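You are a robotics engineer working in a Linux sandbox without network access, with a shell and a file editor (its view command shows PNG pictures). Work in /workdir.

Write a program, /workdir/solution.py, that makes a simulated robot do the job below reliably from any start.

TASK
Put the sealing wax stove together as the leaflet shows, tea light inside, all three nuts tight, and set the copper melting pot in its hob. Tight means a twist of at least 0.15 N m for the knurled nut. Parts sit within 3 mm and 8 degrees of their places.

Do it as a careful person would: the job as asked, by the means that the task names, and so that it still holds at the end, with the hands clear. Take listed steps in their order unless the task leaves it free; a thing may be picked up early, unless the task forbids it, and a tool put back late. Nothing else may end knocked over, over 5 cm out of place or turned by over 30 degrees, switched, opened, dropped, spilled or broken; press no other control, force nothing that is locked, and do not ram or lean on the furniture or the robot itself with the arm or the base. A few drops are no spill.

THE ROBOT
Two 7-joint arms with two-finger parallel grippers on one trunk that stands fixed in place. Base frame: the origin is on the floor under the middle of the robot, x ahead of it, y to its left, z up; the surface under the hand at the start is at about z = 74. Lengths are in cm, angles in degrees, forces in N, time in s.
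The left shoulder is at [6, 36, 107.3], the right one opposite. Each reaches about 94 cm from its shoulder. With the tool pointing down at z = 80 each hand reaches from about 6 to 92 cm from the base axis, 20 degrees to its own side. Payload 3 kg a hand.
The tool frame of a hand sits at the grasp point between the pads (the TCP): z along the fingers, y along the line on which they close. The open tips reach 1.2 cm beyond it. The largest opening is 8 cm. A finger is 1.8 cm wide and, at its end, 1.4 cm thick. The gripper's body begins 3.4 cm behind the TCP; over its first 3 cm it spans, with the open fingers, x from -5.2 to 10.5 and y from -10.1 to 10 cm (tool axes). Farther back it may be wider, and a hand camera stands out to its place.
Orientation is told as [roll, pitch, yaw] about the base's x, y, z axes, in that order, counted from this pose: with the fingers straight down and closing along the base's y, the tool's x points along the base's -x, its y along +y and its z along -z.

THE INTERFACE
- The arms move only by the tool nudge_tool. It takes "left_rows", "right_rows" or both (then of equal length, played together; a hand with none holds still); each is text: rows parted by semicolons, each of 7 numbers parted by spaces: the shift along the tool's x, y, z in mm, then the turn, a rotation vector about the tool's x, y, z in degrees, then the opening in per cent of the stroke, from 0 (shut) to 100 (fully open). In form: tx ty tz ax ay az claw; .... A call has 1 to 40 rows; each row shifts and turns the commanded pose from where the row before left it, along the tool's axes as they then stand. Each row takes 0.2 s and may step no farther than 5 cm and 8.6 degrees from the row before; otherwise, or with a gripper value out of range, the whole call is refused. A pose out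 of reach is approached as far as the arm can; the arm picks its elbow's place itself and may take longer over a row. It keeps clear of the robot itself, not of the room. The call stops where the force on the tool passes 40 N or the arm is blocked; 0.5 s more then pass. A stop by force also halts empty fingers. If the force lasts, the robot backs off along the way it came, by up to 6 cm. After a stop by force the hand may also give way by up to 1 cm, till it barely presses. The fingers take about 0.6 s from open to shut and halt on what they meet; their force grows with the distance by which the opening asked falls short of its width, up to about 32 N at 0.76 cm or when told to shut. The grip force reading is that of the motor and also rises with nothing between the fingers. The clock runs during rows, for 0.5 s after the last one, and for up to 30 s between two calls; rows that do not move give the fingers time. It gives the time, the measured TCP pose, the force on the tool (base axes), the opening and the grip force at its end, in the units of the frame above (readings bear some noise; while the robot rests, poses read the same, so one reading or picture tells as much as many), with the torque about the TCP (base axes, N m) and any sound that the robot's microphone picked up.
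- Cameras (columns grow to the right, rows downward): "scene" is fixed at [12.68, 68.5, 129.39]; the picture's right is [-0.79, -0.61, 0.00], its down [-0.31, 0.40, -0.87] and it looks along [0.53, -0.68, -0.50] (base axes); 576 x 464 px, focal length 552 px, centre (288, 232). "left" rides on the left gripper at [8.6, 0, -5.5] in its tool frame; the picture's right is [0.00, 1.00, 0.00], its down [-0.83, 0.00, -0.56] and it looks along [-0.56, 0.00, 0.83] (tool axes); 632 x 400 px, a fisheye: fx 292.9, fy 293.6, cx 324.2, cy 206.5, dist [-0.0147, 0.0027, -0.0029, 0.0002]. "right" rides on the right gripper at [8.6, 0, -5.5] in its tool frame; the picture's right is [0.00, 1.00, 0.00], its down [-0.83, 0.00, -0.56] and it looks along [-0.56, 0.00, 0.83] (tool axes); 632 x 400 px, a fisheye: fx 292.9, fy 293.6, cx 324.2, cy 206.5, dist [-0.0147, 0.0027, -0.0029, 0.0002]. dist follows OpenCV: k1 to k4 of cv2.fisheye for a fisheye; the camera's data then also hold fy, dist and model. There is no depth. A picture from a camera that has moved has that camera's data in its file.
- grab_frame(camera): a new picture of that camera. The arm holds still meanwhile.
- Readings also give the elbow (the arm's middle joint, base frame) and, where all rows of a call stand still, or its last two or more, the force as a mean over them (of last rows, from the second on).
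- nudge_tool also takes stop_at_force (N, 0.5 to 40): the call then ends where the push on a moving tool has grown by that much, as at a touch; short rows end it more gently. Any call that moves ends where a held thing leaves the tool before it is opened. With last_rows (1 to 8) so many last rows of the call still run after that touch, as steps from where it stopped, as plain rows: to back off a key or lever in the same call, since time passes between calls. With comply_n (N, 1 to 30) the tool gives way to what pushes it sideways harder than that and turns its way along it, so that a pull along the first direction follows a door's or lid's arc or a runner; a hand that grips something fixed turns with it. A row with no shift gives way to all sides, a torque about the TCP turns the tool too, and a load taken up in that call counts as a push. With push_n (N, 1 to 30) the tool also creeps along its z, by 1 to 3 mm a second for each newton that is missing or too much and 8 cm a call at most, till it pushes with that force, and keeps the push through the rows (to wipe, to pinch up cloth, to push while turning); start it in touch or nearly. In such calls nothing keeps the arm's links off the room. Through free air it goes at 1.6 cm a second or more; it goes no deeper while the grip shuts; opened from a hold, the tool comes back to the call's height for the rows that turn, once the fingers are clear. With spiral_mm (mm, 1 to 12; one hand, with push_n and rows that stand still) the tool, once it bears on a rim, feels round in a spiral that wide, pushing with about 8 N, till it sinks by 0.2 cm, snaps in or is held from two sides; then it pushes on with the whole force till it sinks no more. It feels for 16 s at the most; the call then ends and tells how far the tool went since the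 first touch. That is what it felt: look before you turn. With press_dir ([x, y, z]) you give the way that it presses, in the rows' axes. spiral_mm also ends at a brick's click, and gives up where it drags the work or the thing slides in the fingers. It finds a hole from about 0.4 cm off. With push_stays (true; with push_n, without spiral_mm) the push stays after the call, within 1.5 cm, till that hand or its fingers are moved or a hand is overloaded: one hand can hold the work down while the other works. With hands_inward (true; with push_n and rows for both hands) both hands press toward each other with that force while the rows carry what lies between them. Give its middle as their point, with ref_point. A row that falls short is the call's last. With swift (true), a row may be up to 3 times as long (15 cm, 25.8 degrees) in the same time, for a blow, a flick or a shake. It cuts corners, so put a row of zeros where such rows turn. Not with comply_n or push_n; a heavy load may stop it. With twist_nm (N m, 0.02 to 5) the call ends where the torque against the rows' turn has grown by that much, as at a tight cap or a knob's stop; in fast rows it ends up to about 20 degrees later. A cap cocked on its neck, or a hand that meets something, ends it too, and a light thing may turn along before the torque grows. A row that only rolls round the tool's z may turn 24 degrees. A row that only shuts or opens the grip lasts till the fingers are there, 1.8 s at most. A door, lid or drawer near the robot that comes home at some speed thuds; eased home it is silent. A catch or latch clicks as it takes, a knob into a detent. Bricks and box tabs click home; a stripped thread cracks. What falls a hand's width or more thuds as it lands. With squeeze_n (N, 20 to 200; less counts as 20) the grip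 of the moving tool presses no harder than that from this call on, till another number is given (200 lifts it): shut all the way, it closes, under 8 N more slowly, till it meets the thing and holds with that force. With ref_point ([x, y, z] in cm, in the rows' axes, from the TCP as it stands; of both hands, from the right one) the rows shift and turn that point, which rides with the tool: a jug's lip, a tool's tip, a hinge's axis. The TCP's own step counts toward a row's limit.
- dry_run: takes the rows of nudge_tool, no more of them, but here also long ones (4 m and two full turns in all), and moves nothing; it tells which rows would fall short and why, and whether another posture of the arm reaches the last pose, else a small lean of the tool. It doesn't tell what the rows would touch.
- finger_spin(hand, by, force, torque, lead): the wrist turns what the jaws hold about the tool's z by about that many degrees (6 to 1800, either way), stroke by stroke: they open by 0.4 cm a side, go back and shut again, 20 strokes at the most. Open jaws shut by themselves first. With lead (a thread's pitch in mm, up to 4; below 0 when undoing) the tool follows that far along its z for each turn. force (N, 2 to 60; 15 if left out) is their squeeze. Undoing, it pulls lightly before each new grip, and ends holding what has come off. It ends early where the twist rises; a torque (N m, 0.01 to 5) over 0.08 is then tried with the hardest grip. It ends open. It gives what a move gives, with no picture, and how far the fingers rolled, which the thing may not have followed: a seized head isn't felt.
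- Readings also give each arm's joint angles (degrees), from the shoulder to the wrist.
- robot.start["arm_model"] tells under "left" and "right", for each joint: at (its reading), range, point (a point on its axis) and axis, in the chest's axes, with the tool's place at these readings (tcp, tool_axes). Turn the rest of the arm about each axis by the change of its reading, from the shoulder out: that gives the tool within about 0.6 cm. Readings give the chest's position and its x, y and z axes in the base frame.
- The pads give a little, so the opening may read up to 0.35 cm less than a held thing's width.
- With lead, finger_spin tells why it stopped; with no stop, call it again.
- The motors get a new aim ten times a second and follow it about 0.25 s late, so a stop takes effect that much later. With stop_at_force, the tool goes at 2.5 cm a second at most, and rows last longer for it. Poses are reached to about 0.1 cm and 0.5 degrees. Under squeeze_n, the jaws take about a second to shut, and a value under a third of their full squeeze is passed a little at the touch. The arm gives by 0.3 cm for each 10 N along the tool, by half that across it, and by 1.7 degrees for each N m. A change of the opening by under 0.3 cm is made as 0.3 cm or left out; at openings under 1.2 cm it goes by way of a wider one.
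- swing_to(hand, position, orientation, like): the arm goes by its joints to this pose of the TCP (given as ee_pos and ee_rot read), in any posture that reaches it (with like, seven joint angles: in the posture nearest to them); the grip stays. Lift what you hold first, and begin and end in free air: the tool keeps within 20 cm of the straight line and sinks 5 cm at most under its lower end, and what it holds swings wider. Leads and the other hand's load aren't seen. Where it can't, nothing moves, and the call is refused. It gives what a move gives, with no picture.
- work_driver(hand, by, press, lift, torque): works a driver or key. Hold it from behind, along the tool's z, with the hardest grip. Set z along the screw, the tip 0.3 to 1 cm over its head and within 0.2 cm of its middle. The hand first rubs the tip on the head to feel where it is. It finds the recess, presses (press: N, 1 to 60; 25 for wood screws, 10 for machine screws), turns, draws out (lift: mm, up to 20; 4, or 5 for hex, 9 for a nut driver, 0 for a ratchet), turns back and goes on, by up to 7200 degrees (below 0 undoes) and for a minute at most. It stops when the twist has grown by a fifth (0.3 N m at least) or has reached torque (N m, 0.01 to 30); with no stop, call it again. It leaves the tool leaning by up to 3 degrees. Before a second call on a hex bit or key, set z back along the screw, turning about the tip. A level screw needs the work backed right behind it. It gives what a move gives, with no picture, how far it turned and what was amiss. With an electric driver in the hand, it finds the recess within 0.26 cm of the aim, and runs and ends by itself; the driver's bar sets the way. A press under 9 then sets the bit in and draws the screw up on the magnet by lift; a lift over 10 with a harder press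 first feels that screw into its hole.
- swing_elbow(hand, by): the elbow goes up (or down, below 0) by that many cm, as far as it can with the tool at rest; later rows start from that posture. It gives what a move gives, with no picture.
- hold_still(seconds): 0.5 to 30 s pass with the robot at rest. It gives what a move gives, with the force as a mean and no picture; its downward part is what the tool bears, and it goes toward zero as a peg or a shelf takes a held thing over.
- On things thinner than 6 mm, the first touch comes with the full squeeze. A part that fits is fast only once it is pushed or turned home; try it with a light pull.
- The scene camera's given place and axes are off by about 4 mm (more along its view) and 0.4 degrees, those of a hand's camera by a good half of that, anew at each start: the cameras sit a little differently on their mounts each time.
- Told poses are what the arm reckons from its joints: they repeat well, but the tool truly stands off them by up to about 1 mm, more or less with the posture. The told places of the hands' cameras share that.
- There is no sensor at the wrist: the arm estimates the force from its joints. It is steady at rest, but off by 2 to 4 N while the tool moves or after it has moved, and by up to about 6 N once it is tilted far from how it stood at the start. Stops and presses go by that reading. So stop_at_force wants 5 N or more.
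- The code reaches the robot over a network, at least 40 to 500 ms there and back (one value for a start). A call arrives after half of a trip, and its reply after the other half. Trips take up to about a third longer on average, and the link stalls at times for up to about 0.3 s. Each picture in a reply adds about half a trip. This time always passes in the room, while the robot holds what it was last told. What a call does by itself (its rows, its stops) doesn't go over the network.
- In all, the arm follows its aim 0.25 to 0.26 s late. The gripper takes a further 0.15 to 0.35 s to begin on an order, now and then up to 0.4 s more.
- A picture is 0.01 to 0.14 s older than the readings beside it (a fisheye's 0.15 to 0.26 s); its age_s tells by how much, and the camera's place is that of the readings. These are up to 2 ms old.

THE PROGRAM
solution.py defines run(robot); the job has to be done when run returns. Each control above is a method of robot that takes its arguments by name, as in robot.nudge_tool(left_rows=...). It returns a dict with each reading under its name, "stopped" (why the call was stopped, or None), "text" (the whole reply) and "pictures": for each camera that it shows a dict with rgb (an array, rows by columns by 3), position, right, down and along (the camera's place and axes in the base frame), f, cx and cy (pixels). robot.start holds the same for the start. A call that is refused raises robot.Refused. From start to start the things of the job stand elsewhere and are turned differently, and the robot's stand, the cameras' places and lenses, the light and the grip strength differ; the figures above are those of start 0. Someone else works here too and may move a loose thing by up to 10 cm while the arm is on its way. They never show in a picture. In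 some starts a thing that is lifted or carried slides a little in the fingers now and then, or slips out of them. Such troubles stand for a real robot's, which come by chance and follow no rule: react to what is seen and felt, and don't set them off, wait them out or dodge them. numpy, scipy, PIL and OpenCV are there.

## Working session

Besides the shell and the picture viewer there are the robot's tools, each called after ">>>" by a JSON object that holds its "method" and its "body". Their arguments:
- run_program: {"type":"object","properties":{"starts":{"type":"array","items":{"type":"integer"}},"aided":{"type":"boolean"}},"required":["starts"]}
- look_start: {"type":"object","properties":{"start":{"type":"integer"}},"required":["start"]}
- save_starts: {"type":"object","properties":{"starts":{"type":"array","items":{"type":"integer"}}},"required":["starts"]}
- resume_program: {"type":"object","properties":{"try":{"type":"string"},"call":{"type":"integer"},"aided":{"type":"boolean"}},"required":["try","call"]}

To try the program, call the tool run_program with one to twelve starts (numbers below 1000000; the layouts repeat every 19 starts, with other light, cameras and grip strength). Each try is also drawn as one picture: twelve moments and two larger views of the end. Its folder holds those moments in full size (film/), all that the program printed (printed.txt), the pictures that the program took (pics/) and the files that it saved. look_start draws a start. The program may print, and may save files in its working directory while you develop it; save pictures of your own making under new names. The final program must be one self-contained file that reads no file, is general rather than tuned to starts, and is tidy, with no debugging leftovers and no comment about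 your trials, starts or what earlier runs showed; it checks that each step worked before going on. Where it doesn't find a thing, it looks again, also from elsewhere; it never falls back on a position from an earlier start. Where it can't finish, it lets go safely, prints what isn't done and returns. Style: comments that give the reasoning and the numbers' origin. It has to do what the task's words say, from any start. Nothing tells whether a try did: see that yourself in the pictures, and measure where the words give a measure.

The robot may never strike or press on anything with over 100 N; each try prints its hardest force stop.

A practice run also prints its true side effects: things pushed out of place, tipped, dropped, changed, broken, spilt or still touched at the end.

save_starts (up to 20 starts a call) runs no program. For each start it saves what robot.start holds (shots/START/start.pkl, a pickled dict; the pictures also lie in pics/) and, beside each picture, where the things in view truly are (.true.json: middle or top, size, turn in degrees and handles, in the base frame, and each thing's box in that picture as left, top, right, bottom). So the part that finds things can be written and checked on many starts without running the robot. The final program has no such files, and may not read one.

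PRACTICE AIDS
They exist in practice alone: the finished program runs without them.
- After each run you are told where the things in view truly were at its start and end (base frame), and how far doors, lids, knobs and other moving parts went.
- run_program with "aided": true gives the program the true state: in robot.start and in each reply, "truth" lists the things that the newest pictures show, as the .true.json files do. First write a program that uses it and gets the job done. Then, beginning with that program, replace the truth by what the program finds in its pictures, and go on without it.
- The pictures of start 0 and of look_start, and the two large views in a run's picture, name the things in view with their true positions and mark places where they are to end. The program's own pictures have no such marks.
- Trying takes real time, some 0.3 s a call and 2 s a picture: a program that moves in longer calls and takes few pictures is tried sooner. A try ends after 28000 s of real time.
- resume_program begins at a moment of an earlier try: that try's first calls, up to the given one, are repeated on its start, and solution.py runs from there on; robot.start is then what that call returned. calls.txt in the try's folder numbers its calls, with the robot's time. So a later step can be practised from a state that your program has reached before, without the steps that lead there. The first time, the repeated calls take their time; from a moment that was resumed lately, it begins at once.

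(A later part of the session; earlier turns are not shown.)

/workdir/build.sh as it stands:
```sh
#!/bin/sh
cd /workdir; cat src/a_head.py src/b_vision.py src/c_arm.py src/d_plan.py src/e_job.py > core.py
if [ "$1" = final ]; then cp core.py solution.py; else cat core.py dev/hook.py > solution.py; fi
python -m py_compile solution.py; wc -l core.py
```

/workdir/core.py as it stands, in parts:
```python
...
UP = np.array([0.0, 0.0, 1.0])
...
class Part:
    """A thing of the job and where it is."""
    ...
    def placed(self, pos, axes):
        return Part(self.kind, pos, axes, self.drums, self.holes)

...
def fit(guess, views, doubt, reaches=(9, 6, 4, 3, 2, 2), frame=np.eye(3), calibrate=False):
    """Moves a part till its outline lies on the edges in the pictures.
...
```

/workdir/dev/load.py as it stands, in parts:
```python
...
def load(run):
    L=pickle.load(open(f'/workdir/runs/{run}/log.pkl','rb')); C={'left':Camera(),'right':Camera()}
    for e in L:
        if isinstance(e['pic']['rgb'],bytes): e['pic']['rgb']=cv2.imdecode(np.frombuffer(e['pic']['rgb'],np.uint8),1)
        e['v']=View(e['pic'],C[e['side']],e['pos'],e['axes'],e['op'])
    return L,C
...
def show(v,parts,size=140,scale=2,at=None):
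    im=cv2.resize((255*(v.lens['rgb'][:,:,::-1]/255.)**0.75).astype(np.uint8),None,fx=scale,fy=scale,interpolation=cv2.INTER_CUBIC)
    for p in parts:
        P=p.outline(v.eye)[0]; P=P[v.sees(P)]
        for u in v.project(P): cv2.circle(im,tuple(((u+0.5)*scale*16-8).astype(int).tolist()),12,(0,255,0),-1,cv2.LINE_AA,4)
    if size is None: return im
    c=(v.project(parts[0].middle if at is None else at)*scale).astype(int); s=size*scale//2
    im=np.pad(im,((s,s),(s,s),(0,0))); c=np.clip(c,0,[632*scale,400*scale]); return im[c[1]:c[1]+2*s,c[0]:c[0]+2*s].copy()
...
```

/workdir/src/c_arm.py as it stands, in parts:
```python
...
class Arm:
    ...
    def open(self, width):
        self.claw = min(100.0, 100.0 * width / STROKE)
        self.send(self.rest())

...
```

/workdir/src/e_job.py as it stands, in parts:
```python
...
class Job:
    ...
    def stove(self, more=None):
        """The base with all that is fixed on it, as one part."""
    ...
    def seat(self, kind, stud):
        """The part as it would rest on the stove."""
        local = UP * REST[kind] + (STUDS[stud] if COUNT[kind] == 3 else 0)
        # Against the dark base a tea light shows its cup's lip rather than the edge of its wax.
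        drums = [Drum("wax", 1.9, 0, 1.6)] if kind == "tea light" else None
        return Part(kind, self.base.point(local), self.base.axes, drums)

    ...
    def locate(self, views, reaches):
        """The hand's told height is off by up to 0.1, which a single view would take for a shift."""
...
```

```bash
cd /workdir && cat dev/hook.py; cat dev/load.py; cp solution.py /workdir/dev/final_025.py; ./build.sh; tail -n 5 solution.py
```

```text
# ======== development hooks
import pickle,traceback
_MAXCALLS=1100;_E=[];_LOG=[];_T=[None];_TAG=[''];_J=[None];_F=open('trace.txt','w')
_K={'base':'stove base','tea light':'tea light','pillar':'brass pillar','plate':'hob plate','nut':'knurled nut','pot':'copper melting pot'}
np.set_printoptions(precision=2,suppress=True,linewidth=200)
def _p(*a): print('%6.1f'%_J[0].readings['time'],*a,file=_F,flush=True)
def _tr(part):
    T=[t for t in _T[0] or [] if t['name']==_K[part.kind]]
    if not T: return 'no truth'
    m=part.point(UP*{'base':4.15,'tea light':.8}.get(part.kind,part.height/2)); t=min(T,key=lambda t:np.linalg.norm(t['centre']-m))
    return 'err %s tilt %.0f/%d'%(m-t['centre'],part.tilt,t['tilt'])+(' dyaw %.1f'%((part.yaw-t['yaw']-90+60)%120-60) if part.kind in('base','plate') else '')
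class _Spy:
    def __init__(s,r): s.r=r; s.start=r.start; s.n=0
    def __getattr__(s,n):
        f=getattr(s.r,n)
        if n=='Refused': return f
        def g(**k):
            if s.n>_MAXCALLS: raise KeyboardInterrupt('too many calls')
            r=f(**k); s.n+=1
            if n!='grab_frame': _E.append((s.n,n,r['time'],{q:r[q] for q in r if q.endswith(('elbow','angles','ee_pos','ee_rot'))}))
            if n=='swing_elbow': _p('  elbow',k['hand'],r[k['hand']+'_elbow'])
            if n=='grab_frame': _T[0]=r.get('truth')
            else:
                x=[l for l in r['text'].split('\n') if not l.startswith(('time','left_','right_','chest')) and 'joints allow' not in l and l.strip()]
                if r['stopped'] or r.get('sound'): _p('  #%d'%s.n,'STOP' if r['stopped'] else '',(r['stopped'] or '').replace('stopped in ','').replace('the force on the tool changed by as much','force')[:22 if 'force on' in (r['stopped'] or '') else 200],r.get('sound',''))
                elif x and any('short' in l or 'sound' in l or 'hear' in l for l in x): _p('  #%d'%s.n,str(x)[:200])
            return r
        return g
_SUP=[0];_fit=fit
def fit(*a,**k):
    r=_fit(*a,**k); _SUP[0]=r.support; return r
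_vi=View.__init__
def _vinit(s,pic,cam,tcp,axes,op):
    _vi(s,pic,cam,tcp,axes,op); J=_J[0]
    p=dict(pic); p['rgb']=cv2.imencode('.png',pic['rgb'])[1].tobytes()
    _LOG.append(dict(tag=_TAG[0],pic=p,side='left' if cam is J.arms[0].camera else 'right',pos=tcp,axes=axes,op=op,truth=_T[0],err=cam.error.copy(),pine=cam.pine,t=J.readings['time'],call=J.robot.n,
      held=J.held and (J.held.kind,J.held.pos.copy(),J.held.axes.copy()),base=J.base and (J.base.pos,J.base.axes),mounted=dict(J.mounted)))
View.__init__=_vinit
def _wrap(name,after=None,before=None,cls=None):
    cls=cls or Job; f=getattr(cls,name)
    def g(s,*a,**k):
        old=_TAG[0]
        if name in('overview','calibrate','examine','inspect','watch','pick'): _TAG[0]=name
        if before: before(s,*a,**k)
        try: r=f(s,*a,**k)
        except Mishap as e:
            if not getattr(e,'seen',0): e.seen=1; _p('!! MISHAP in',name,e,'pic',len(_LOG)-1,'call',_J[0].robot.n,[(x.pos,x.rpy,x.opening) for x in _J[0].arms])
            raise
        finally: _TAG[0]=old
        if after: after(s,r,*a,**k)
        return r
    setattr(cls,name,g)
_wrap('overview')
_wrap('attempt',before=lambda s,n,*a,**k:_p('==',n,'call',s.robot.n))
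_wrap('survey',lambda s,r,*a:_p('survey',' '.join('%s(%.0f,%.0f|%.2f%s)'%(p.kind[:3],*p.pos[:2],p.support,' t%d'%p.tilt if p.tilt>5 else '') for p in s.loose)))
_wrap('calibrate',lambda s,r:_p('calib',[np.r_[a.camera.error[:3],np.degrees(a.camera.error[3:])] for a in s.arms],_tr(s.base)))
_wrap('examine',lambda s,r,a,p:_p(' examine',a.side,p.kind,p.pos,_tr(p)))
_wrap('inspect',lambda s,r,a:_p(' inspect',a.side,'%.2f'%_SUP[0],s.base.pos[:2],'%.0f'%s.base.yaw,_tr(s.base)))
_wrap('measure',lambda s,r,a,k,st:_p(' measure',k,'%.2f'%_SUP[0],r if r is None else r-s.base.local(st.pos)))
_H=[None]
_wrap('watch',lambda s,r,a:_p(' watch pic',len(_LOG)-1,'op %.2f'%a.opening,'' if s.held is _H[0] else 'SLIDE %s'%(s.held.pos-_H[0].pos),_tr(s.held.carried(a.pos,a.axes))),before=lambda s,a:_H.__setitem__(0,s.held))
_wrap('locate',lambda s,r,v,re:len(v)==1 and _p(' locate %.2f'%_SUP[0],_tr(s.base)))
_wrap('pick',lambda s,r,a,p,g:_p(' picked, hover support %.2f'%_SUP[0]),before=lambda s,a,p,g:_p(' pick',p.kind,g.tcp,g.rpy))
_wrap('choose_site',lambda s,r:_p(' site',r,'base',s.base.pos))
_wrap('stand',lambda s,r,a,sp:_p(' stood at',a.pos))
_wrap('lower_onto',lambda s,r,a,k,st:_p(' lowered',r,a.pos,a.rpy,'high %.2f'%(s.held.carried(a.pos,a.axes).pos[2]-s.seat(k,st).pos[2])))
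_wrap('plan_hold',lambda s,r,st:_p(' hold',r.worker.side,r.press,r.rpy,r.low.round(),r.high.round()))
def _nut(s):
    if not _T[0]: return ''
    J=_J[0]; J.robot.grab_frame(camera=s.side); b=[t for t in _T[0] if t['name']=='stove base']; n=[t for t in _T[0] if t['name']=='knurled nut']
    if not b or not n: return ''
    n=min(n,key=lambda t:np.linalg.norm(t['centre']-s.pos)); return 'nut %s rel %d base %d'%(n['centre']-s.pos,(n['yaw']-b[0]['yaw'])%360,b[0]['yaw'])
_N=[0]
def _stroke(s,r,a,st,start,end,sq):
    _N[0]+=1; _p('  stroke %.0f twist %.2f'%(start-end,r),a.reading('force'),_nut(a) if sq>100 or _N[0]%7==0 else '')
_wrap('stroke',_stroke)
_wrap('feel',lambda s,r,p,*a,**k:_J[0].held and _p('  feel',r,'left %.2f'%(s.pos[2]-p[2]),s.reading('force'),s.reading('torque')),cls=Arm)
for _n in('move','feel','send'): _wrap(_n,cls=Arm)
for _n in('run_down','tighten','mount','set_base','take','shift','recover'): _wrap(_n)
_ji=Job.__init__
def _jinit(s,r): _ji(s,r); _J[0]=s
Job.__init__=_jinit
_run=run
def run(robot):
    try: _run(_Spy(robot))
    except BaseException: print(traceback.format_exc()[-700:])
    finally: pickle.dump(_LOG,open('log.pkl','wb')); pickle.dump(_E,open('arms.pkl','wb'))
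import sys,pickle,glob,time,os
sys.path.insert(0,'/workdir/dev')
from mont import mont
exec(open('/workdir/src/a_head.py').read()+open('/workdir/src/b_vision.py').read())
np.set_printoptions(precision=2,suppress=True,linewidth=200)
KIND={'stove base':'base','tea light':'tea light','brass pillar':'pillar','hob plate':'plate','knurled nut':'nut','copper melting pot':'pot'}
def load(run):
    L=pickle.load(open(f'/workdir/runs/{run}/log.pkl','rb')); C={'left':Camera(),'right':Camera()}
    for e in L:
        if isinstance(e['pic']['rgb'],bytes): e['pic']['rgb']=cv2.imdecode(np.frombuffer(e['pic']['rgb'],np.uint8),1)
        e['v']=View(e['pic'],C[e['side']],e['pos'],e['axes'],e['op'])
    return L,C
def truth(e,kind,near=None):
    T=[t for t in e['truth'] or [] if KIND.get(t['name'])==kind]
    if near is not None: T.sort(key=lambda t:np.linalg.norm(np.array(t['centre'])-near))
    return T
def show(v,parts,size=140,scale=2,at=None):
    im=cv2.resize((255*(v.lens['rgb'][:,:,::-1]/255.)**0.75).astype(np.uint8),None,fx=scale,fy=scale,interpolation=cv2.INTER_CUBIC)
    for p in parts:
        P=p.outline(v.eye)[0]; P=P[v.sees(P)]
        for u in v.project(P): cv2.circle(im,tuple(((u+0.5)*scale*16-8).astype(int).tolist()),12,(0,255,0),-1,cv2.LINE_AA,4)
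    if size is None: return im
    c=(v.project(parts[0].middle if at is None else at)*scale).astype(int); s=size*scale//2
    im=np.pad(im,((s,s),(s,s),(0,0))); c=np.clip(c,0,[632*scale,400*scale]); return im[c[1]:c[1]+2*s,c[0]:c[0]+2*s].copy()
def calib(L,C,verbose=False):
    S=[e['v'] for e in L if e['tag']=='survey']
    b=recognise(S,'base',patches(S,'base',np.array([70,-3.]),24,54)[0]); out=[]
    for s in ('left','right'):
        V=[e['v'] for e in L if e['tag']=='calib' and e['side']==s]
        q=fit(b.placed(at_height(b.pos,BOARD),about_z(b.yaw)),V,np.array([2,2,1e-3,.03,.03,.3]),(10,8,6,4,3,2,2,2),calibrate=True); out.append(q)
        T=truth(L[0],'base')[0]
        if verbose: print('  ',s,len(V),'sup %.2f'%q.support,q.pos-T['centre']+[0,0,4.1],'tilt %.1f dyaw %.1f'%(q.tilt,(q.yaw-T['yaw']-90+60)%120-60),C[s].error[:3],np.degrees(C[s].error[3:]))
    return S,out
1450 core.py
_run=run
def run(robot):
    try: _run(_Spy(robot))
    except BaseException: print(traceback.format_exc()[-700:])
    finally: pickle.dump(_LOG,open('log.pkl','wb')); pickle.dump(_E,open('arms.pkl','wb'))
```

>>> {"method": "run_program", "body": {"starts": [58,60,63], "aided": true}}

```text
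start 58: the program ran to its end; ended at 1352 s after 886 calls; force stops 0; side effects: none; picture: runs/026_start58/film.png
truly, at the start (base frame, cm): stove base middle [82.7, 0.0, 79.0], turned 61.0 degrees; tea light middle [66.5, -19.4, 75.7], turned -94.0 degrees; brass pillar middle [79.8, 28.4, 77.2], turned 77.0 degrees; brass pillar middle [84.0, 25.5, 77.2], turned -50.0 degrees; brass pillar middle [79.8, 13.7, 77.2], turned -103.0 degrees; hob plate middle [69.5, 22.8, 76.5], turned -94.0 degrees; copper melting pot middle [78.9, -19.0, 76.2], turned -101.0 degrees; knurled nut middle [67.0, -2.6, 75.6], turned 128.0 degrees; knurled nut middle [59.8, -28.0, 75.6], turned 150.0 degrees; knurled nut middle [67.4, -11.9, 75.6], turned -154.0 degrees; stove work board middle [74.3, 4.5, 75.1], turned -94.0 degrees
truly, at the end (base frame, cm): stove base middle [66.7, 1.6, 79.0], turned 56.0 degrees; tea light middle [66.7, 1.6, 77.4], turned -17.0 degrees; brass pillar middle [66.4, -2.9, 79.4], turned 40.0 degrees; brass pillar middle [63.0, 4.2, 79.4], turned -56.0 degrees; brass pillar middle [70.9, 3.7, 79.4], turned -123.0 degrees; hob plate middle [66.8, 1.6, 81.9], turned -64.0 degrees; copper melting pot middle [66.7, 1.6, 82.5], turned -25.0 degrees; knurled nut middle [62.9, 4.2, 82.8], turned 42.0 degrees; knurled nut middle [66.4, -3.0, 82.8], turned 139.0 degrees; knurled nut middle [70.9, 3.6, 82.8], turned 144.0 degrees
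base: the part slipped out of the fingers
melting pot: the part slipped out of the fingers
The stove is built.

start 60: the program ran to its end; ended at 1093 s after 700 calls; force stops 6, the hardest at 40 N; side effects: none; picture: runs/026_start60/film.png
truly, at the start (base frame, cm): stove base middle [64.9, -9.7, 79.0], turned 78.0 degrees; tea light middle [63.2, -44.0, 75.7], turned -90.0 degrees; brass pillar middle [72.1, 11.3, 77.2], turned -115.0 degrees; brass pillar middle [59.3, 15.2, 77.2], turned -16.0 degrees; brass pillar middle [53.6, 13.1, 76.3], turned 172.0 degrees; hob plate middle [63.3, 5.4, 76.5], turned -90.0 degrees; copper melting pot middle [73.2, -47.0, 76.2], turned 96.0 degrees; knurled nut middle [64.9, -24.4, 75.6], turned -136.0 degrees; knurled nut middle [63.5, -30.8, 75.6], turned 17.0 degrees; knurled nut middle [76.8, -29.6, 75.6], turned -164.0 degrees; stove work board middle [69.4, -12.6, 75.1], turned -90.0 degrees
truly, at the end (base frame, cm): stove base middle [61.8, -11.6, 79.0], turned 78.0 degrees; brass pillar middle [64.8, -8.2, 79.4], turned -137.0 degrees; brass pillar middle [63.2, -15.9, 79.4], turned -29.0 degrees; brass pillar middle [57.3, -10.6, 79.4], turned 156.0 degrees; hob plate middle [61.8, -11.5, 81.9], turned -42.0 degrees; copper melting pot middle [73.3, -46.9, 76.2], turned 96.0 degrees; knurled nut middle [64.9, -8.2, 82.9], turned -110.0 degrees; knurled nut middle [57.3, -10.6, 83.4], turned 36.0 degrees; knurled nut middle [57.3, -24.7, 75.6], turned -137.0 degrees; stove work board middle [69.5, -12.6, 75.1], turned -90.0 degrees; blue tape gun middle [71.3, 65.7, 76.9], turned 5.0 degrees
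nut 2: the nut does not sit in its place
nut 2: the hand met something on its way
nut 2: the hand met something on its way
nut 2: the hand met something on its way
nut 2: the hand met something on its way
nut 2: the hand met something on its way
Not done: nut 2, running down nut 2, nut 3, running down nut 3, tightening nut 1, tightening nut 2, tightening nut 3, melting pot

start 63: the program ran to its end; ended at 1155 s after 775 calls; force stops 0; side effects: none; picture: runs/026_start63/film.png
truly, at the start (base frame, cm): stove base middle [63.5, 8.4, 79.0], turned -92.0 degrees; tea light middle [68.0, -23.9, 75.7], turned -24.0 degrees; brass pillar middle [79.8, 24.1, 77.2], turned -164.0 degrees; brass pillar middle [75.2, 5.0, 77.2], turned -119.0 degrees; brass pillar middle [51.6, 5.4, 76.3], turned -150.0 degrees; hob plate middle [65.0, 26.3, 76.5], turned -92.0 degrees; copper melting pot middle [75.2, -16.5, 76.2], turned -13.0 degrees; knurled nut middle [67.2, -6.5, 75.6], turned 39.0 degrees; knurled nut middle [55.3, -17.5, 75.6], turned 52.0 degrees; knurled nut middle [58.2, -27.3, 75.6], turned 62.0 degrees; stove work board middle [70.3, 8.1, 75.1], turned -92.0 degrees
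truly, at the end (base frame, cm): stove base middle [64.2, 8.4, 79.0], turned -95.0 degrees; tea light middle [64.3, 8.4, 77.4], turned 18.0 degrees; brass pillar middle [68.8, 8.0, 79.4], turned 176.0 degrees; brass pillar middle [62.3, 12.6, 79.4], turned -96.0 degrees; brass pillar middle [61.6, 4.7, 79.4], turned -169.0 degrees; hob plate middle [64.3, 8.4, 81.9], turned -95.0 degrees; copper melting pot middle [64.3, 8.5, 82.5], turned 27.0 degrees; knurled nut middle [62.3, 12.6, 82.8], turned -2.0 degrees; knurled nut middle [61.6, 4.6, 82.8], turned 43.0 degrees; knurled nut middle [68.8, 8.0, 82.8], turned 54.0 degrees; stove work board middle [70.4, 8.1, 75.1], turned -92.0 degrees
nut 3: the nut has been moved
The stove is built.
```

```bash
cd /workdir && sed -n '/== hob plate/,$p' runs/026_start60/trace.txt | grep -v stroke | cut -c1-330 | head -80
```

```text
 330.7 == hob plate call 191
 337.1  examine left plate [63.29  5.37 76.31] err [-0.01 -0.03  0.01] tilt 0/0 dyaw 0.4
 337.1  pick plate [59.63  5.35 76.82] [  0.     0.   -89.63]
 349.0  picked, hover support 0.87
 354.6  watch pic 64 op 4.34  err [-0.05  0.07  0.04] tilt 0/0 dyaw 0.5
 354.6  locate 0.80 err [0.02 0.05 0.05] tilt 0/0 dyaw -0.3
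 358.4   #210 STOP row 9 (left hand): for 
 361.2   feel True left 0.28 [-2.5  1.1  2.7] [ 0.1  -0.25  0.26]
 361.2  watch pic 65 op 4.34  err [0.02 0.02 0.02] tilt 0/0 dyaw 0.5
 361.2  lowered True [ 59.21 -14.44  82.21] [  0.4  -0.2 -41.5] high 0.02
 371.0  inspect left 0.79 [ 61.62 -11.7 ] 49 err [0.02 0.   0.05] tilt 0/0 dyaw 0.1
 371.0  measure ('plate', 0) 0.71 [-0.04 -0.06  0.05]
 371.0 == nut 1 call 217
 381.4  examine right nut [ 64.93 -24.39  74.9 ] err [0.03 0.01 0.  ] tilt 0/0
 381.4  pick nut [ 64.93 -24.39  76.35] [ 0  0 75]
 391.3  picked, hover support 0.92
 396.9  watch pic 71 op 2.41  err [ 0.01 -0.03 -0.01] tilt 1/1
 396.9  locate 0.77 err [ 0.02 -0.02  0.05] tilt 0/0 dyaw 0.3
 402.8   feel False left 0.26 [ 1.9 -1.1  2.9] [ 0.07 -0.17  0.07]
 402.8  lowered True [64.73 -8.23 84.17] [-0.1 -0.1 30.1] high 0.01
 411.8  inspect right 0.77 [ 61.61 -11.76] 49 err [ 0.01 -0.06  0.05] tilt 0/0 dyaw 0.5
 411.8  measure ('nut', 0) 0.80 [-0.   -0.08  0.03]
 411.8 == running down nut 1 call 241
 490.1  inspect right 0.78 [ 61.58 -11.77] 49 err [-0.02 -0.07  0.05] tilt 0/0 dyaw 0.5
 490.1  measure ('nut', 0) 0.75 [-0.03  0.04  0.06]
 490.1 == nut 2 call 277
 496.6  examine right nut [ 63.48 -30.84  74.9 ] err [-0.02 -0.04  0.  ] tilt 0/0
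 496.6  pick nut [ 63.48 -30.84  76.35] [0 0 0]
 508.6  picked, hover support 0.90
 514.2  watch pic 79 op 2.36  err [0.04 0.01 0.04] tilt 0/0
 514.2  locate 0.69 err [-0.01 -0.01  0.05] tilt 0/0 dyaw 0.5
 518.2   #296 STOP row 6 (right hand): fo 
 520.1   feel True left 0.25 [-0.8 -0.4  0.8] [ 0.22 -0.24 -0.06]
 520.1  watch pic 80 op 2.36  err [-0.05 -0.   -0.  ] tilt 0/0
 520.1  lowered True [ 57.01 -10.82  84.11] [ 0.   0.3 29.7] high -0.00
 529.8  inspect right 0.76 [ 61.56 -11.75] 49 err [-0.04 -0.05  0.05] tilt 0/0 dyaw -0.2
 529.8  measure ('nut', 1) 0.59 [-0.02  0.    0.36]
 529.8 !! MISHAP in mount the nut does not sit in its place pic 82 call 303 [(array([ 55.98,  35.94, 102.19]), array([ 0.2,  0.3, -0.1]), 5.44), (array([ 63.04, -12.17,  91.95]), array([  0.5,  -0.1, -16.2]), 3.46)]
 539.7 survey pot(73,-47|0.92) nut(77,-30|0.70)
 563.5  inspect right 0.76 [ 61.56 -11.75] 49 err [-0.04 -0.05  0.05] tilt 0/0 dyaw -0.2
 563.5  measure ('nut', 1) 0.62 [ 0.03 -0.12  0.36]
 570.1  examine right nut [ 76.77 -29.63  74.9 ] err [-0.03 -0.03 -0.  ] tilt 0/0
 570.1  pick nut [ 76.77 -29.63  76.35] [0 0 0]
 582.4  picked, hover support 0.90
 587.1  watch pic 92 op 2.36  err [-0.03  0.03  0.07] tilt 0/0
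 587.1  locate 0.67 err [-0.02 -0.02  0.05] tilt 0/0 dyaw -0.6
 591.0   #334 STOP row 3 (right hand): fo 
 592.3   feel True left 1.62 [-1.5 -0.1  2.4] [ 0.12 -0.23 -0.12]
 592.3  watch pic 93 op 2.36  err [ 0.03 -0.05 -0.03] tilt 0/0
 592.3   #336 STOP row 3 (right hand): fo 
 594.2   feel True left 1.66 [-0.9 -0.4  1.2] [-0.02 -0.23 -0.15]
 594.2  watch pic 94 op 2.36  err [ 0.06 -0.05  0.01] tilt 0/0
 599.3   #342 STOP row 3 (right hand): fo 
 600.6   feel True left 1.65 [-0.4 -0.5  0.3] [ 0.31 -0.22 -0.17]
 600.6  watch pic 95 op 2.36  err [-0.    0.03 -0.  ] tilt 0/0
 600.6   #344 STOP row 3 (right hand): fo 
 602.4   feel True left 1.65 [-0.6 -1.4  0.1] [ 0.44 -0.36 -0.08]
 602.4  watch pic 96 op 2.36  err [-0.02  0.03 -0.  ] tilt 0/0
 607.6   #350 STOP row 3 (right hand): fo 
 609.0   feel True left 1.64 [-0.9  0.   0.6] [ 0.11 -0.21 -0.07]
 609.0  watch pic 97 op 2.36  err [ 0.05  0.04 -0.01] tilt 0/0
 609.0   #352 STOP row 3 (right hand): fo 
 610.8   feel True left 1.65 [-0.9  0.5  1.2] [-0.1  -0.31 -0.04]
 610.8  watch pic 98 op 2.36  err [ 0.06  0.03 -0.  ] tilt 1/1
 615.8   #358 STOP row 3 (right hand): fo 
 617.1   feel True left 1.65 [0.6 0.2 1.5] [ 0.11 -0.05  0.08]
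 617.1  watch pic 99 op 2.36  err [ 0.02 -0.02  0.  ] tilt 0/0
 617.1   #360 STOP row 4 (right hand): fo 
 619.0   feel True left 1.66 [ 0.9 -0.5  1.4] [ 0.15 -0.25 -0.04]
 619.0  watch pic 100 op 2.36  err [ 0.04 -0.02  0.01] tilt 1/1
 624.2   #366 STOP row 3 (right hand): fo 
 625.5   feel True left 1.64 [-0.7 -0.4  1.9] [-0.16 -0.17  0.21]
 625.5  watch pic 101 op 2.36  err [-0.01 -0.01 -0.01] tilt 0/0
 625.5   #368 STOP row 3 (right hand): fo 
 627.3   feel True left 1.64 [-0.9 -0.7  1.3] [0.06 0.   0.04]
 627.3  watch pic 102 op 2.36  err [ 0.05 -0.   -0.01] tilt 0/1
 628.8  lowered False [ 57.04 -11.03  85.96] [-0.1  0.1 30. ] high 1.84
 632.6  watch pic 103 op 2.36  err [ 0.01  0.02 -0.02] tilt 0/0
 632.6  locate 0.64 err [ 0.02 -0.    0.05] tilt 0/0 dyaw 0.3
 636.5   #378 STOP row 3 (right hand): fo 
```

```bash
cd /workdir && grep -n "!!\|STOP" runs/026_start58/trace.txt runs/026_start63/trace.txt | grep -v "force$\|force *$" | cut -c1-250 | head -40
```

```text
runs/026_start58/trace.txt:10:  69.9   #39 STOP row 8 (right hand): fo 
runs/026_start58/trace.txt:16:  91.7   #53 STOP row 5 (right hand): the held thing left the tool; the commanded pose is now the measured one 
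runs/026_start58/trace.txt:17:  93.3 !! MISHAP in send the part slipped out of the fingers pic 16 call 53 [(array([ 55.93,  36.02, 101.92]), array([-0.2,  0. ,  0.2]), 8.01), (array([76.68,  2.3 , 88.89]), array([-0.4, -8.3, 41.1]), 0.0)]
runs/026_start58/trace.txt:25: 143.3   #79 STOP row 7 (left hand): for 
runs/026_start58/trace.txt:42: 221.0   #129 STOP row 29 (right hand): f 
runs/026_start58/trace.txt:64: 302.5   #177 STOP row 25 (left hand): fo 
runs/026_start58/trace.txt:76: 344.1   #203 STOP row 9 (left hand): for 
runs/026_start58/trace.txt:79: 346.6   #205 STOP row 4 (left hand): for 
runs/026_start58/trace.txt:82: 353.4   #211 STOP row 25 (left hand): fo 
runs/026_start58/trace.txt:94: 391.7   #234 STOP row 10 (left hand): fo 
runs/026_start58/trace.txt:127: 546.5   #323 STOP row 6 (right hand): fo 
runs/026_start58/trace.txt:149: 661.1   #384 STOP row 6 (right hand): fo 
runs/026_start58/trace.txt:170: 768.2   #438 STOP row 8 (right hand): fo 
runs/026_start58/trace.txt:213:1016.8   #640 STOP row 10 (right hand): f 
runs/026_start58/trace.txt:241:1184.9   #772 STOP row 11 (left hand): fo 
runs/026_start58/trace.txt:257:1285.6   #847 STOP row 5 (right hand): the held thing left the tool; the commanded pose is now the measured one 
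runs/026_start58/trace.txt:258:1287.2 !! MISHAP in send the part slipped out of the fingers pic 107 call 847 [(array([ 56.15,  35.93, 102.05]), array([ 0. ,  0. , -0.2]), 0.0), (array([ 78.26, -17.54,  87.86]), array([-0.2,  0.2, 15.8]), 0.0)]
runs/026_start63/trace.txt:17:  93.8   #58 STOP row 29 (right hand): f 
runs/026_start63/trace.txt:20: 105.9   #64 STOP row 29 (right hand): f 
runs/026_start63/trace.txt:23: 116.1   #68 STOP row 29 (right hand): f 
runs/026_start63/trace.txt:35: 157.9   #94 STOP row 4 (left hand): for 
runs/026_start63/trace.txt:38: 163.5   #100 STOP row 5 (left hand): for 
runs/026_start63/trace.txt:41: 169.4   #106 STOP row 25 (left hand): fo 
runs/026_start63/trace.txt:53: 208.2   #132 STOP row 9 (left hand): for 
runs/026_start63/trace.txt:66: 248.6   #159 STOP row 9 (left hand): for 
runs/026_start63/trace.txt:79: 289.7   #186 STOP row 5 (left hand): for 
runs/026_start63/trace.txt:82: 294.5   #191 STOP row 5 (left hand): for 
runs/026_start63/trace.txt:85: 300.3   #197 STOP row 9 (left hand): for 
runs/026_start63/trace.txt:117: 448.3   #284 STOP row 6 (right hand): fo 
runs/026_start63/trace.txt:136: 543.3 !! MISHAP in pick the nut has been moved pic 76 call 337 [(array([ 55.9 ,  35.95, 102.13]), array([0.2, 0. , 0.2]), 5.49), (array([ 58.13, -27.37,  82.03]), array([ 0.2,  0.3, 15.1]), 4.43)]
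runs/026_start63/trace.txt:143: 600.3   #366 STOP row 6 (right hand): fo 
runs/026_start63/trace.txt:146: 604.3   #370 STOP row 6 (right hand): fo 
runs/026_start63/trace.txt:149: 609.3   #375 STOP row 6 (right hand): fo 
runs/026_start63/trace.txt:152: 615.3   #381 STOP row 6 (right hand): fo 
runs/026_start63/trace.txt:155: 621.4   #387 STOP row 5 (right hand): fo 
runs/026_start63/trace.txt:161: 631.0   #397 STOP row 6 (right hand): fo 
runs/026_start63/trace.txt:181: 732.5   #450 STOP row 9 (right hand): fo 
runs/026_start63/trace.txt:206: 883.8   #571 STOP row 9 (left hand): for 
runs/026_start63/trace.txt:224: 996.5   #655 STOP row 9 (left hand): for 
```

```bash
cd /workdir && cat dev/t19.py | head -40; cat > dev/t30.py <<'E'
from load import *
exec(open('/workdir/src/c_arm.py').read()+open('/workdir/src/d_plan.py').read()+open('/workdir/src/e_job.py').read())
L,C=load('026_start60')
def job(e):
    J=Job.__new__(Job); J.base=Part('base',*e['base']); J.mounted=dict(e['mounted']); J.unsure=None; J.held=None; return J
es=L[81:83]; C['right'].error=es[0]['err']
J=job(es[0]); views=[e['v'] for e in es]; J.unsure=('nut',1)
J.locate(views,(12,8,5,3,2,2)); seat=J.seat('nut',1)
for v in views: v.cover=[J.stove()]
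ims=[]
for dz in np.arange(-.6,.7,.2):
    p=fit(seat.placed(seat.pos+dz*UP,seat.axes),views,np.array([0.5,0.5,0.5,0.03,0.03,0.1]),(3,2,2)); print('%.1f'%dz,p.pos-seat.pos,'%.2f'%p.support,'%.1f'%p.tilt)
p=fit(seat,views,np.array([0.5,0.5,0.5,0.03,0.03,0.1]),(7,5,4,3,2,2)); print(p.pos-seat.pos,p.support,p.tilt)
for v in views: ims+=[show(v,[],100,4,seat.middle),show(v,[seat],100,4),show(v,[p],100,4)]
cv2.imwrite('/workdir/dev/o.png',np.vstack([np.hstack(ims[:3]),np.hstack(ims[3:])]))
E
cd dev && python t30.py
```

```text
exec(open('dev/load.py').read()); exec(open('core.py').read())
class Fake:
    def __init__(s,n): s.start=pickle.load(open(f'shots/{n}/start.pkl','rb'))
def job(e):
    J=Job(Fake(0)); J.base=Part('base',*e['base']); J.mounted=e['mounted']; e['v'].camera.error=e['err']; return J
if __name__=='__main__':
  ims=[]
  L,C=load('018_start54'); J=job(L[37]); s=J.seat('tea light',0); ims+=[show(L[i]['v'],[s],size=100,scale=4) for i in (36,37)]
  L,C=load('018_start42'); e=L[74]; J=job(e); v=e['v']; v.cover=[Part(*e['held']).carried(v.tcp,v.axes)]; st=J.stove()
  f=fit(st,[v],np.array([1.0,1.0,0.1,1e-4,1e-4,0.1]),(9,7,5,3,2,2)); print(st.pos,st.yaw,f.pos,f.yaw,f.support,truth(e,'base')[0]['centre'],truth(e,'plate')[0]['centre'])
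  ims+=[show(v,[st],size=400,scale=1),show(v,[f],size=400,scale=1)]
  mont(ims,'pics/a.png',4,0.9)
-0.6 [0.02 0.04 0.22] 0.56 0.9
-0.4 [0.02 0.04 0.27] 0.55 1.5
-0.2 [0.01 0.05 0.36] 0.58 1.9
0.0 [0.01 0.04 0.37] 0.58 2.0
0.2 [0.01 0.04 0.37] 0.58 2.0
0.4 [0.01 0.04 0.38] 0.59 2.1
0.6 [0.01 0.05 0.37] 0.59 2.1
[0.01 0.04 0.36] 0.5911949685534591 2.0163547245595934
```

View /workdir/dev/o.png

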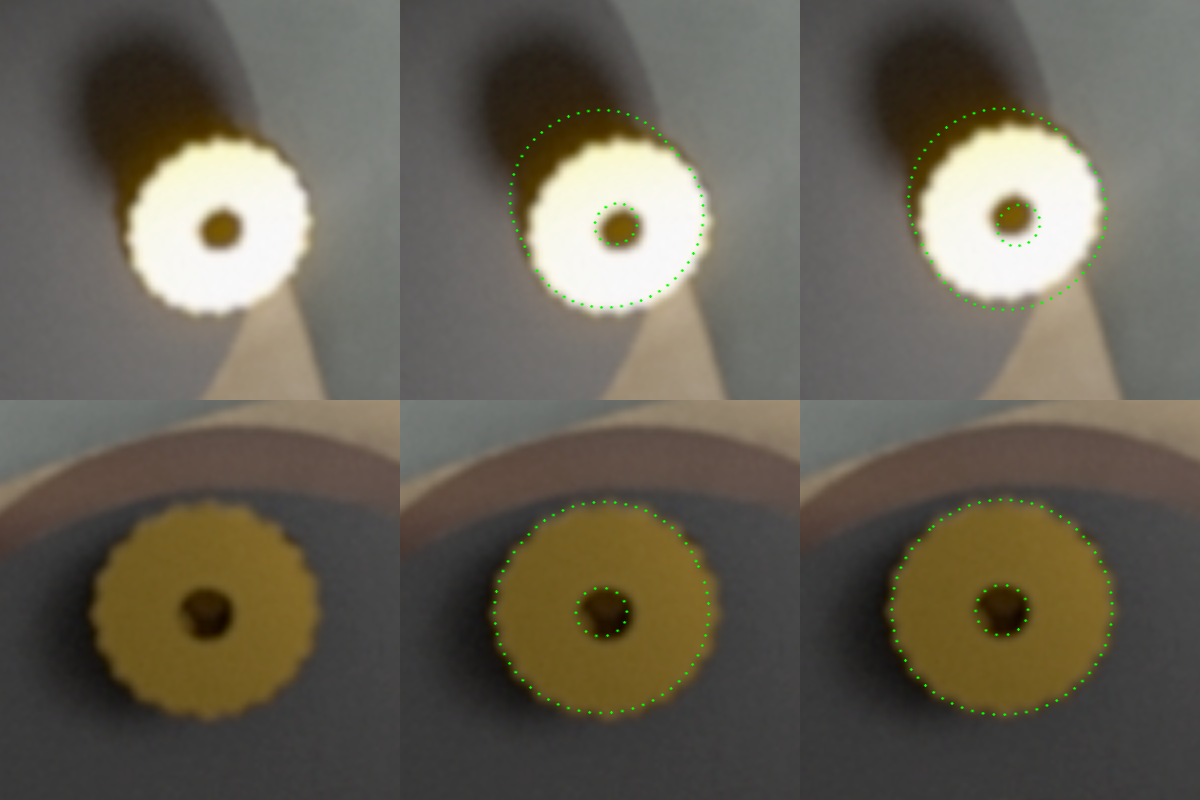

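```bash
cd /workdir && ls runs/025_start58/pics | head -8; f=$(ls runs/025_start58/pics/*.json | sed -n 10p); cat $f | head -40; cat > dev/seq.py <<'E'
import sys,glob,json,os,numpy as np
run=sys.argv[1]; a,b=map(int,sys.argv[2:4])
calls=[l.split() for l in open(f'/workdir/runs/{run}/calls.txt') if l[0].isdigit()]
pics=sorted(glob.glob(f'/workdir/runs/{run}/pics/*.json'))
g=[c for c in calls if c[-1]=='grab_frame']
print(len(g),len(pics))
pics=pics[len(pics)-len(g):]
k=0;last=0
for c in calls:
    s=''
    if c[-1]=='grab_frame':
        j=json.load(open(pics[k])); s=os.path.basename(pics[k])+' '+str(np.round(j['position'],1))+str(np.round(j['along'],2)); k+=1
    if a<=int(c[0])<=b: print(c[0],c[1],'%.1f'%(float(c[1])-last),c[-1][:11],s)
    last=float(c[1])
E
python dev/seq.py 025_start58 290 480
```

```text
000_left.json
000_left.png
000_right.json
000_right.png
000_scene.json
000_scene.png
002_left.json
002_left.png
{"position": [78.47, 17.16, 92.07], "right": [0.9664, 0.2568, -0.0057], "down": [0.1941, -0.7155, 0.6711], "along": [0.1683, -0.6498, -0.7413], "f": 292.9, "cx": 324.2, "cy": 206.5, "fy": 293.6, "dist": [-0.0147, 0.0027, -0.0029, 0.0002], "model": "fisheye", "age_s": 0.192}127 130
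290 522.8 2.7 nudge_tool 
291 522.9 0.1 grab_frame 330_right.json [59.4  2.4 97.6][ 0.55 -0.09 -0.83]
292 526.3 3.4 nudge_tool 
293 526.4 0.1 grab_frame 332_right.json [64.3 -5.5 97.4][ 0.17  0.54 -0.82]
294 528.5 2.1 nudge_tool 
295 528.7 0.2 grab_frame 334_right.json [ 68.6 -18.4  93.6][ 0.28  0.48 -0.83]
296 531.8 3.1 nudge_tool 
297 532.0 0.2 grab_frame 336_right.json [64.5 -7.7 93.5][ 0.53 -0.18 -0.83]
298 536.7 4.7 nudge_tool 
299 537.7 1.0 nudge_tool 
300 538.8 1.1 nudge_tool 
301 538.9 0.1 grab_frame 340_right.json [ 73.1 -19.1  87.5][-0.    0.56 -0.83]
302 542.3 3.4 nudge_tool 
303 543.9 1.6 nudge_tool 
304 545.4 1.5 nudge_tool 
305 547.1 1.7 nudge_tool 
306 548.1 1.0 nudge_tool 
307 549.6 1.5 nudge_tool 
308 549.7 0.1 grab_frame 347_left.json [ 47.5  30.1 107.4][ 0.56 -0.   -0.83]
309 553.0 3.3 nudge_tool 
310 553.2 0.2 grab_frame 350_right.json [ 47.3 -14.  107.5][ 0.56 -0.   -0.83]
311 555.7 2.5 nudge_tool 
312 555.8 0.1 grab_frame 352_right.json [ 47.3 -36.  107.4][ 0.56 -0.   -0.83]
313 558.2 2.4 nudge_tool 
314 558.3 0.1 grab_frame 354_left.json [ 47.5   8.  107.3][ 0.56  0.   -0.83]
315 576.6 18.3 nudge_tool 
316 576.8 0.2 grab_frame 356_left.json [59.3  0.5 97.3][ 0.55  0.1  -0.83]
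317 579.9 3.1 nudge_tool 
318 580.1 0.2 grab_frame 358_left.json [63.8  8.3 97.5][ 0.19 -0.53 -0.83]
319 581.8 1.7 swing_elbow 
320 584.9 3.1 nudge_tool 
321 587.7 2.8 nudge_tool 
322 587.9 0.2 grab_frame 363_right.json [59.2 -6.7 93.5][ 0.54 -0.16 -0.83]
323 591.0 3.1 nudge_tool 
324 591.2 0.2 grab_frame 365_right.json [ 63.8 -17.2  93.4][ 0.25  0.5  -0.83]
325 594.3 3.1 nudge_tool 
326 595.4 1.1 nudge_tool 
327 596.4 1.0 nudge_tool 
328 596.5 0.1 grab_frame 369_right.json [ 62.7 -18.3  83.6][ 0.42  0.74 -0.53]
329 599.7 3.2 nudge_tool 
330 601.5 1.8 nudge_tool 
331 602.9 1.4 nudge_tool 
332 610.3 7.4 nudge_tool 
333 611.4 1.1 nudge_tool 
334 612.4 1.0 nudge_tool 
335 612.6 0.2 grab_frame 376_right.json [ 69.6 -15.1  89.1][ 0.23  0.05 -0.97]
336 614.2 1.6 nudge_tool 
337 616.6 2.4 nudge_tool 
338 617.9 1.3 nudge_tool 
339 619.8 1.9 nudge_tool 
340 625.4 5.6 nudge_tool 
341 625.5 0.1 grab_frame 383_right.json [ 64.  -23.   93.5][ 0.3   0.47 -0.83]
342 628.7 3.2 nudge_tool 
343 628.8 0.1 grab_frame 385_right.json [ 60.4 -12.   93.5][ 0.52 -0.2  -0.83]
344 636.6 7.8 nudge_tool 
345 637.7 1.1 nudge_tool 
346 637.8 0.1 grab_frame 388_right.json [ 78.4 -12.8  83.5][-0.83 -0.21 -0.52]
347 641.0 3.2 nudge_tool 
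348 642.8 1.8 nudge_tool 
349 644.2 1.4 nudge_tool 
350 647.4 3.2 nudge_tool 
351 648.4 1.0 nudge_tool 
352 649.4 1.0 nudge_tool 
353 650.8 1.4 nudge_tool 
354 651.0 0.2 grab_frame 397_left.json [ 49.   31.  107.3][ 0.56  0.07 -0.83]
355 657.1 6.1 nudge_tool 
356 657.3 0.2 grab_frame 399_right.json [ 48.9 -13.2 107.6][ 0.55  0.08 -0.83]
357 659.6 2.3 nudge_tool 
358 659.8 0.2 grab_frame 401_right.json [ 48.8 -35.2 107.5][ 0.56  0.07 -0.82]
359 662.1 2.3 nudge_tool 
360 662.2 0.1 grab_frame 403_left.json [ 48.9   9.  107.4][ 0.56  0.07 -0.83]
361 677.8 15.6 nudge_tool 
362 681.7 3.9 nudge_tool 
363 682.8 1.1 nudge_tool 
364 683.8 1.0 nudge_tool 
365 684.0 0.2 grab_frame 409_right.json [ 63.5 -29.3  88.5][-0.24 -0.03 -0.97]
366 685.6 1.6 nudge_tool 
367 688.0 2.4 nudge_tool 
368 689.0 1.0 nudge_tool 
369 690.9 1.9 nudge_tool 
370 694.3 3.4 nudge_tool 
371 694.5 0.2 grab_frame 415_right.json [ 51.9 -23.5  93.5][ 0.48 -0.29 -0.83]
372 695.5 1.0 swing_elbow 
373 698.6 3.1 nudge_tool 
374 698.7 0.1 grab_frame 418_right.json [ 53.7 -34.9  93.5][ 0.37  0.42 -0.83]
375 700.1 1.4 swing_elbow 
376 702.7 2.6 nudge_tool 
377 703.8 1.1 nudge_tool 
378 704.8 1.0 nudge_tool 
379 705.0 0.2 grab_frame 423_right.json [ 51.4 -30.3  87.4][ 0.54  0.15 -0.83]
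380 708.3 3.3 nudge_tool 
381 709.6 1.3 nudge_tool 
382 711.0 1.4 nudge_tool 
383 714.9 3.9 nudge_tool 
384 716.0 1.1 nudge_tool 
385 716.1 0.1 grab_frame 429_right.json [54.9 -0.3 91.6][ 0.49  0.28 -0.83]
386 717.4 1.3 nudge_tool 
387 719.6 2.2 nudge_tool 
388 719.7 0.1 grab_frame 432_right.json [55.1 -0.2 89.8][ 0.48  0.28 -0.83]
389 721.1 1.4 nudge_tool 
390 723.0 1.9 nudge_tool 
391 724.0 1.0 swing_elbow 
392 726.3 2.3 nudge_tool 
393 726.5 0.2 grab_frame 438_right.json [59.2  2.6 97.5][ 0.56 -0.08 -0.82]
394 729.8 3.3 nudge_tool 
395 729.9 0.1 grab_frame 440_right.json [64.1 -5.2 97.5][ 0.17  0.54 -0.83]
396 731.5 1.6 swing_elbow 
397 736.1 4.6 nudge_tool 
398 737.2 1.1 nudge_tool 
399 738.3 1.1 nudge_tool 
400 740.4 2.1 nudge_tool 
401 741.6 1.2 nudge_tool 
402 745.2 3.6 nudge_tool 
403 747.0 1.8 nudge_tool 
404 749.9 2.9 nudge_tool 
405 751.1 1.2 nudge_tool 
406 754.9 3.8 nudge_tool 
407 756.9 2.0 nudge_tool 
408 759.7 2.8 nudge_tool 
409 761.0 1.3 nudge_tool 
410 763.8 2.8 nudge_tool 
411 765.1 1.3 nudge_tool 
412 767.9 2.8 nudge_tool 
413 769.2 1.3 nudge_tool 
414 772.8 3.6 nudge_tool 
415 774.8 2.0 nudge_tool 
416 777.7 2.9 nudge_tool 
417 778.9 1.2 nudge_tool 
418 782.5 3.6 nudge_tool 
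419 784.6 2.1 nudge_tool 
420 787.4 2.8 nudge_tool 
421 788.7 1.3 nudge_tool 
422 791.5 2.8 nudge_tool 
423 792.8 1.3 nudge_tool 
424 795.6 2.8 nudge_tool 
425 796.9 1.3 nudge_tool 
426 799.7 2.8 nudge_tool 
427 800.8 1.1 nudge_tool 
428 803.4 2.6 nudge_tool 
429 803.6 0.2 grab_frame 476_right.json [59.2  2.6 97.5][ 0.55 -0.08 -0.83]
430 806.7 3.1 nudge_tool 
431 806.9 0.2 grab_frame 478_right.json [64.1 -5.2 97.5][ 0.18  0.53 -0.83]
432 810.0 3.1 nudge_tool 
433 810.2 0.2 grab_frame 480_right.json [ 58.8 -35.8  93.2][ 0.39  0.41 -0.82]
434 813.5 3.3 nudge_tool 
435 813.6 0.1 grab_frame 482_right.json [ 57.6 -24.2  93.6][ 0.47 -0.31 -0.83]
436 816.6 3.0 nudge_tool 
437 817.6 1.0 nudge_tool 
438 818.7 1.1 nudge_tool 
439 818.8 0.1 grab_frame 486_right.json [ 56.7 -29.2  87.4][ 0.57 -0.01 -0.82]
440 822.1 3.3 nudge_tool 
441 823.4 1.3 nudge_tool 
442 824.9 1.5 nudge_tool 
443 828.3 3.4 nudge_tool 
444 829.4 1.1 nudge_tool 
445 830.5 1.1 nudge_tool 
446 830.6 0.1 grab_frame 493_right.json [58.2 -7.4 91.5][ 0.49  0.28 -0.83]
447 831.9 1.3 nudge_tool 
448 833.9 2.0 nudge_tool 
449 834.0 0.1 grab_frame 496_right.json [58.3 -7.4 89.6][ 0.48  0.28 -0.83]
450 835.3 1.3 nudge_tool 
451 837.1 1.8 nudge_tool 
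452 839.4 2.3 nudge_tool 
453 839.5 0.1 grab_frame 500_right.json [59.1  2.3 97.5][ 0.55 -0.08 -0.83]
454 842.6 3.1 nudge_tool 
455 842.8 0.2 grab_frame 503_right.json [63.9 -5.2 97.5][ 0.18  0.53 -0.83]
456 844.6 1.8 swing_elbow 
457 849.1 4.5 nudge_tool 
458 850.1 1.0 nudge_tool 
459 851.2 1.1 nudge_tool 
460 853.2 2.0 nudge_tool 
461 854.5 1.3 nudge_tool 
462 857.4 2.9 nudge_tool 
463 858.6 1.2 nudge_tool 
464 861.5 2.9 nudge_tool 
465 862.7 1.2 nudge_tool 
466 866.4 3.7 nudge_tool 
467 868.2 1.8 nudge_tool 
468 871.2 3.0 nudge_tool 
469 872.4 1.2 nudge_tool 
470 875.3 2.9 nudge_tool 
471 876.3 1.0 nudge_tool 
472 879.3 3.0 nudge_tool 
473 880.6 1.3 nudge_tool 
474 883.6 3.0 nudge_tool 
475 884.9 1.3 nudge_tool 
476 887.8 2.9 nudge_tool 
477 889.0 1.2 nudge_tool 
478 891.9 2.9 nudge_tool 
479 893.3 1.4 nudge_tool 
480 896.1 2.8 nudge_tool 
```

```bash
cd /workdir && cat > solution.py <<'E'
def run(robot):
    print(robot.start["text"])
E
python dev/seq.py 025_start63 610 720 | awk '{print $1,$2,$3,$4,$5,$6,$7,$8,$9}' | grep -v "nudge" 
```

```text
106 109       
672 1080.6 0.1 grab_frame 726_left.json [ 47.4 29.9 107.4][
673 1082.5 1.9 swing_elbow     
675 1084.2 0.1 grab_frame 730_right.json [ 47.6 -14. 107.4][
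677 1086.5 0.1 grab_frame 732_right.json [ 47.4 -35.9 107.6][
679 1088.8 0.0 grab_frame 734_left.json [ 47.5 7.9 107.4][
682 1099.8 0.0 grab_frame 737_right.json [56.9 9. 97.6][ 0.56
683 1101.3 1.5 swing_elbow     
685 1104.4 0.1 grab_frame 740_right.json [62.5 1.9 97.6][ 0.12
686 1106.5 2.1 swing_elbow     
```

>>> {"method": "resume_program", "body": {"try": "025_start58", "call": 350}}

```text
start 58: the program ran to its end; ended at 647 s after 0 calls; force stops 0; side effects: stove nut is still touched; picture: runs/027_start58/film.png
truly, at the start (base frame, cm): stove base middle [82.7, 0.0, 79.0], turned 61.0 degrees; tea light middle [66.5, -19.4, 75.7], turned -94.0 degrees; brass pillar middle [79.8, 28.4, 77.2], turned 77.0 degrees; brass pillar middle [84.0, 25.5, 77.2], turned -50.0 degrees; brass pillar middle [79.8, 13.7, 77.2], turned -103.0 degrees; hob plate middle [69.5, 22.8, 76.5], turned -94.0 degrees; copper melting pot middle [78.9, -19.0, 76.2], turned -101.0 degrees; knurled nut middle [67.0, -2.6, 75.6], turned 128.0 degrees; knurled nut middle [59.8, -28.0, 75.6], turned 150.0 degrees; knurled nut middle [67.4, -11.9, 75.6], turned -154.0 degrees; stove work board middle [74.3, 4.5, 75.1], turned -94.0 degrees
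truly, at the end (base frame, cm): stove base middle [66.4, 1.6, 79.0], turned 57.0 degrees; tea light middle [66.4, 1.6, 77.4], turned -21.0 degrees; brass pillar middle [66.2, -3.0, 79.4], turned 34.0 degrees; brass pillar middle [62.6, 4.0, 79.4], turned -67.0 degrees; brass pillar middle [70.5, 3.7, 79.4], turned -120.0 degrees; hob plate middle [66.3, 1.6, 81.9], turned -63.0 degrees; copper melting pot middle [78.9, -19.0, 76.2], turned -101.0 degrees; knurled nut middle [68.5, -14.9, 85.8], turned 36.0 degrees; knurled nut middle [59.8, -28.0, 75.6], turned 150.0 degrees; knurled nut middle [70.5, 3.7, 82.9], turned -104.0 degrees; stove work board middle [74.3, 4.5, 75.1], turned -94.0 degrees; stove leaflet middle [105.5, 9.8, 87.3], turned -84.0 degrees
time: 647.4
left_ee_pos: [55.91, 36.03, 101.92]
left_ee_rot: [-0.1, -0.1, -0.1]
left_force: [-0.9, -0.7, -1.0]
left_torque: [0.06, -0.1, -0.04]
left_opening: 8.01
left_grasp_force: 0.0
left_joint angles: [9.9, -4.8, -9.8, 132.3, -0.9, 52.4, 0.6]
left_elbow: [11.6, 36.39, 139.52]
right_ee_pos: [68.72, -14.91, 86.53]
right_ee_rot: [-0.2, 5.6, -165.2]
right_force: [2.2, 0.4, -0.6]
right_torque: [-0.01, 0.18, 0.19]
right_opening: 2.36
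right_grasp_force: 26.9
right_joint angles: [-29.7, 50.7, 55.8, 102.6, -54.5, 51.0, -144.7]
right_elbow: [33.21, -43.69, 123.72]
right joints allow a turn about the tool's z of: [330.0, -70.0]
the right forearm leant on something, up to 46 N
chest position: [-0.02, 0.03, 107.31]
chest axes: [[1.0, -0.0001, 0.0002], [0.0001, 1.0, -0.0004], [-0.0002, 0.0004, 1.0]]
stops so far: 1
stopped in row 10 (right hand): the arm was blocked (forearm on something outside); the commanded pose is now the measured one
```

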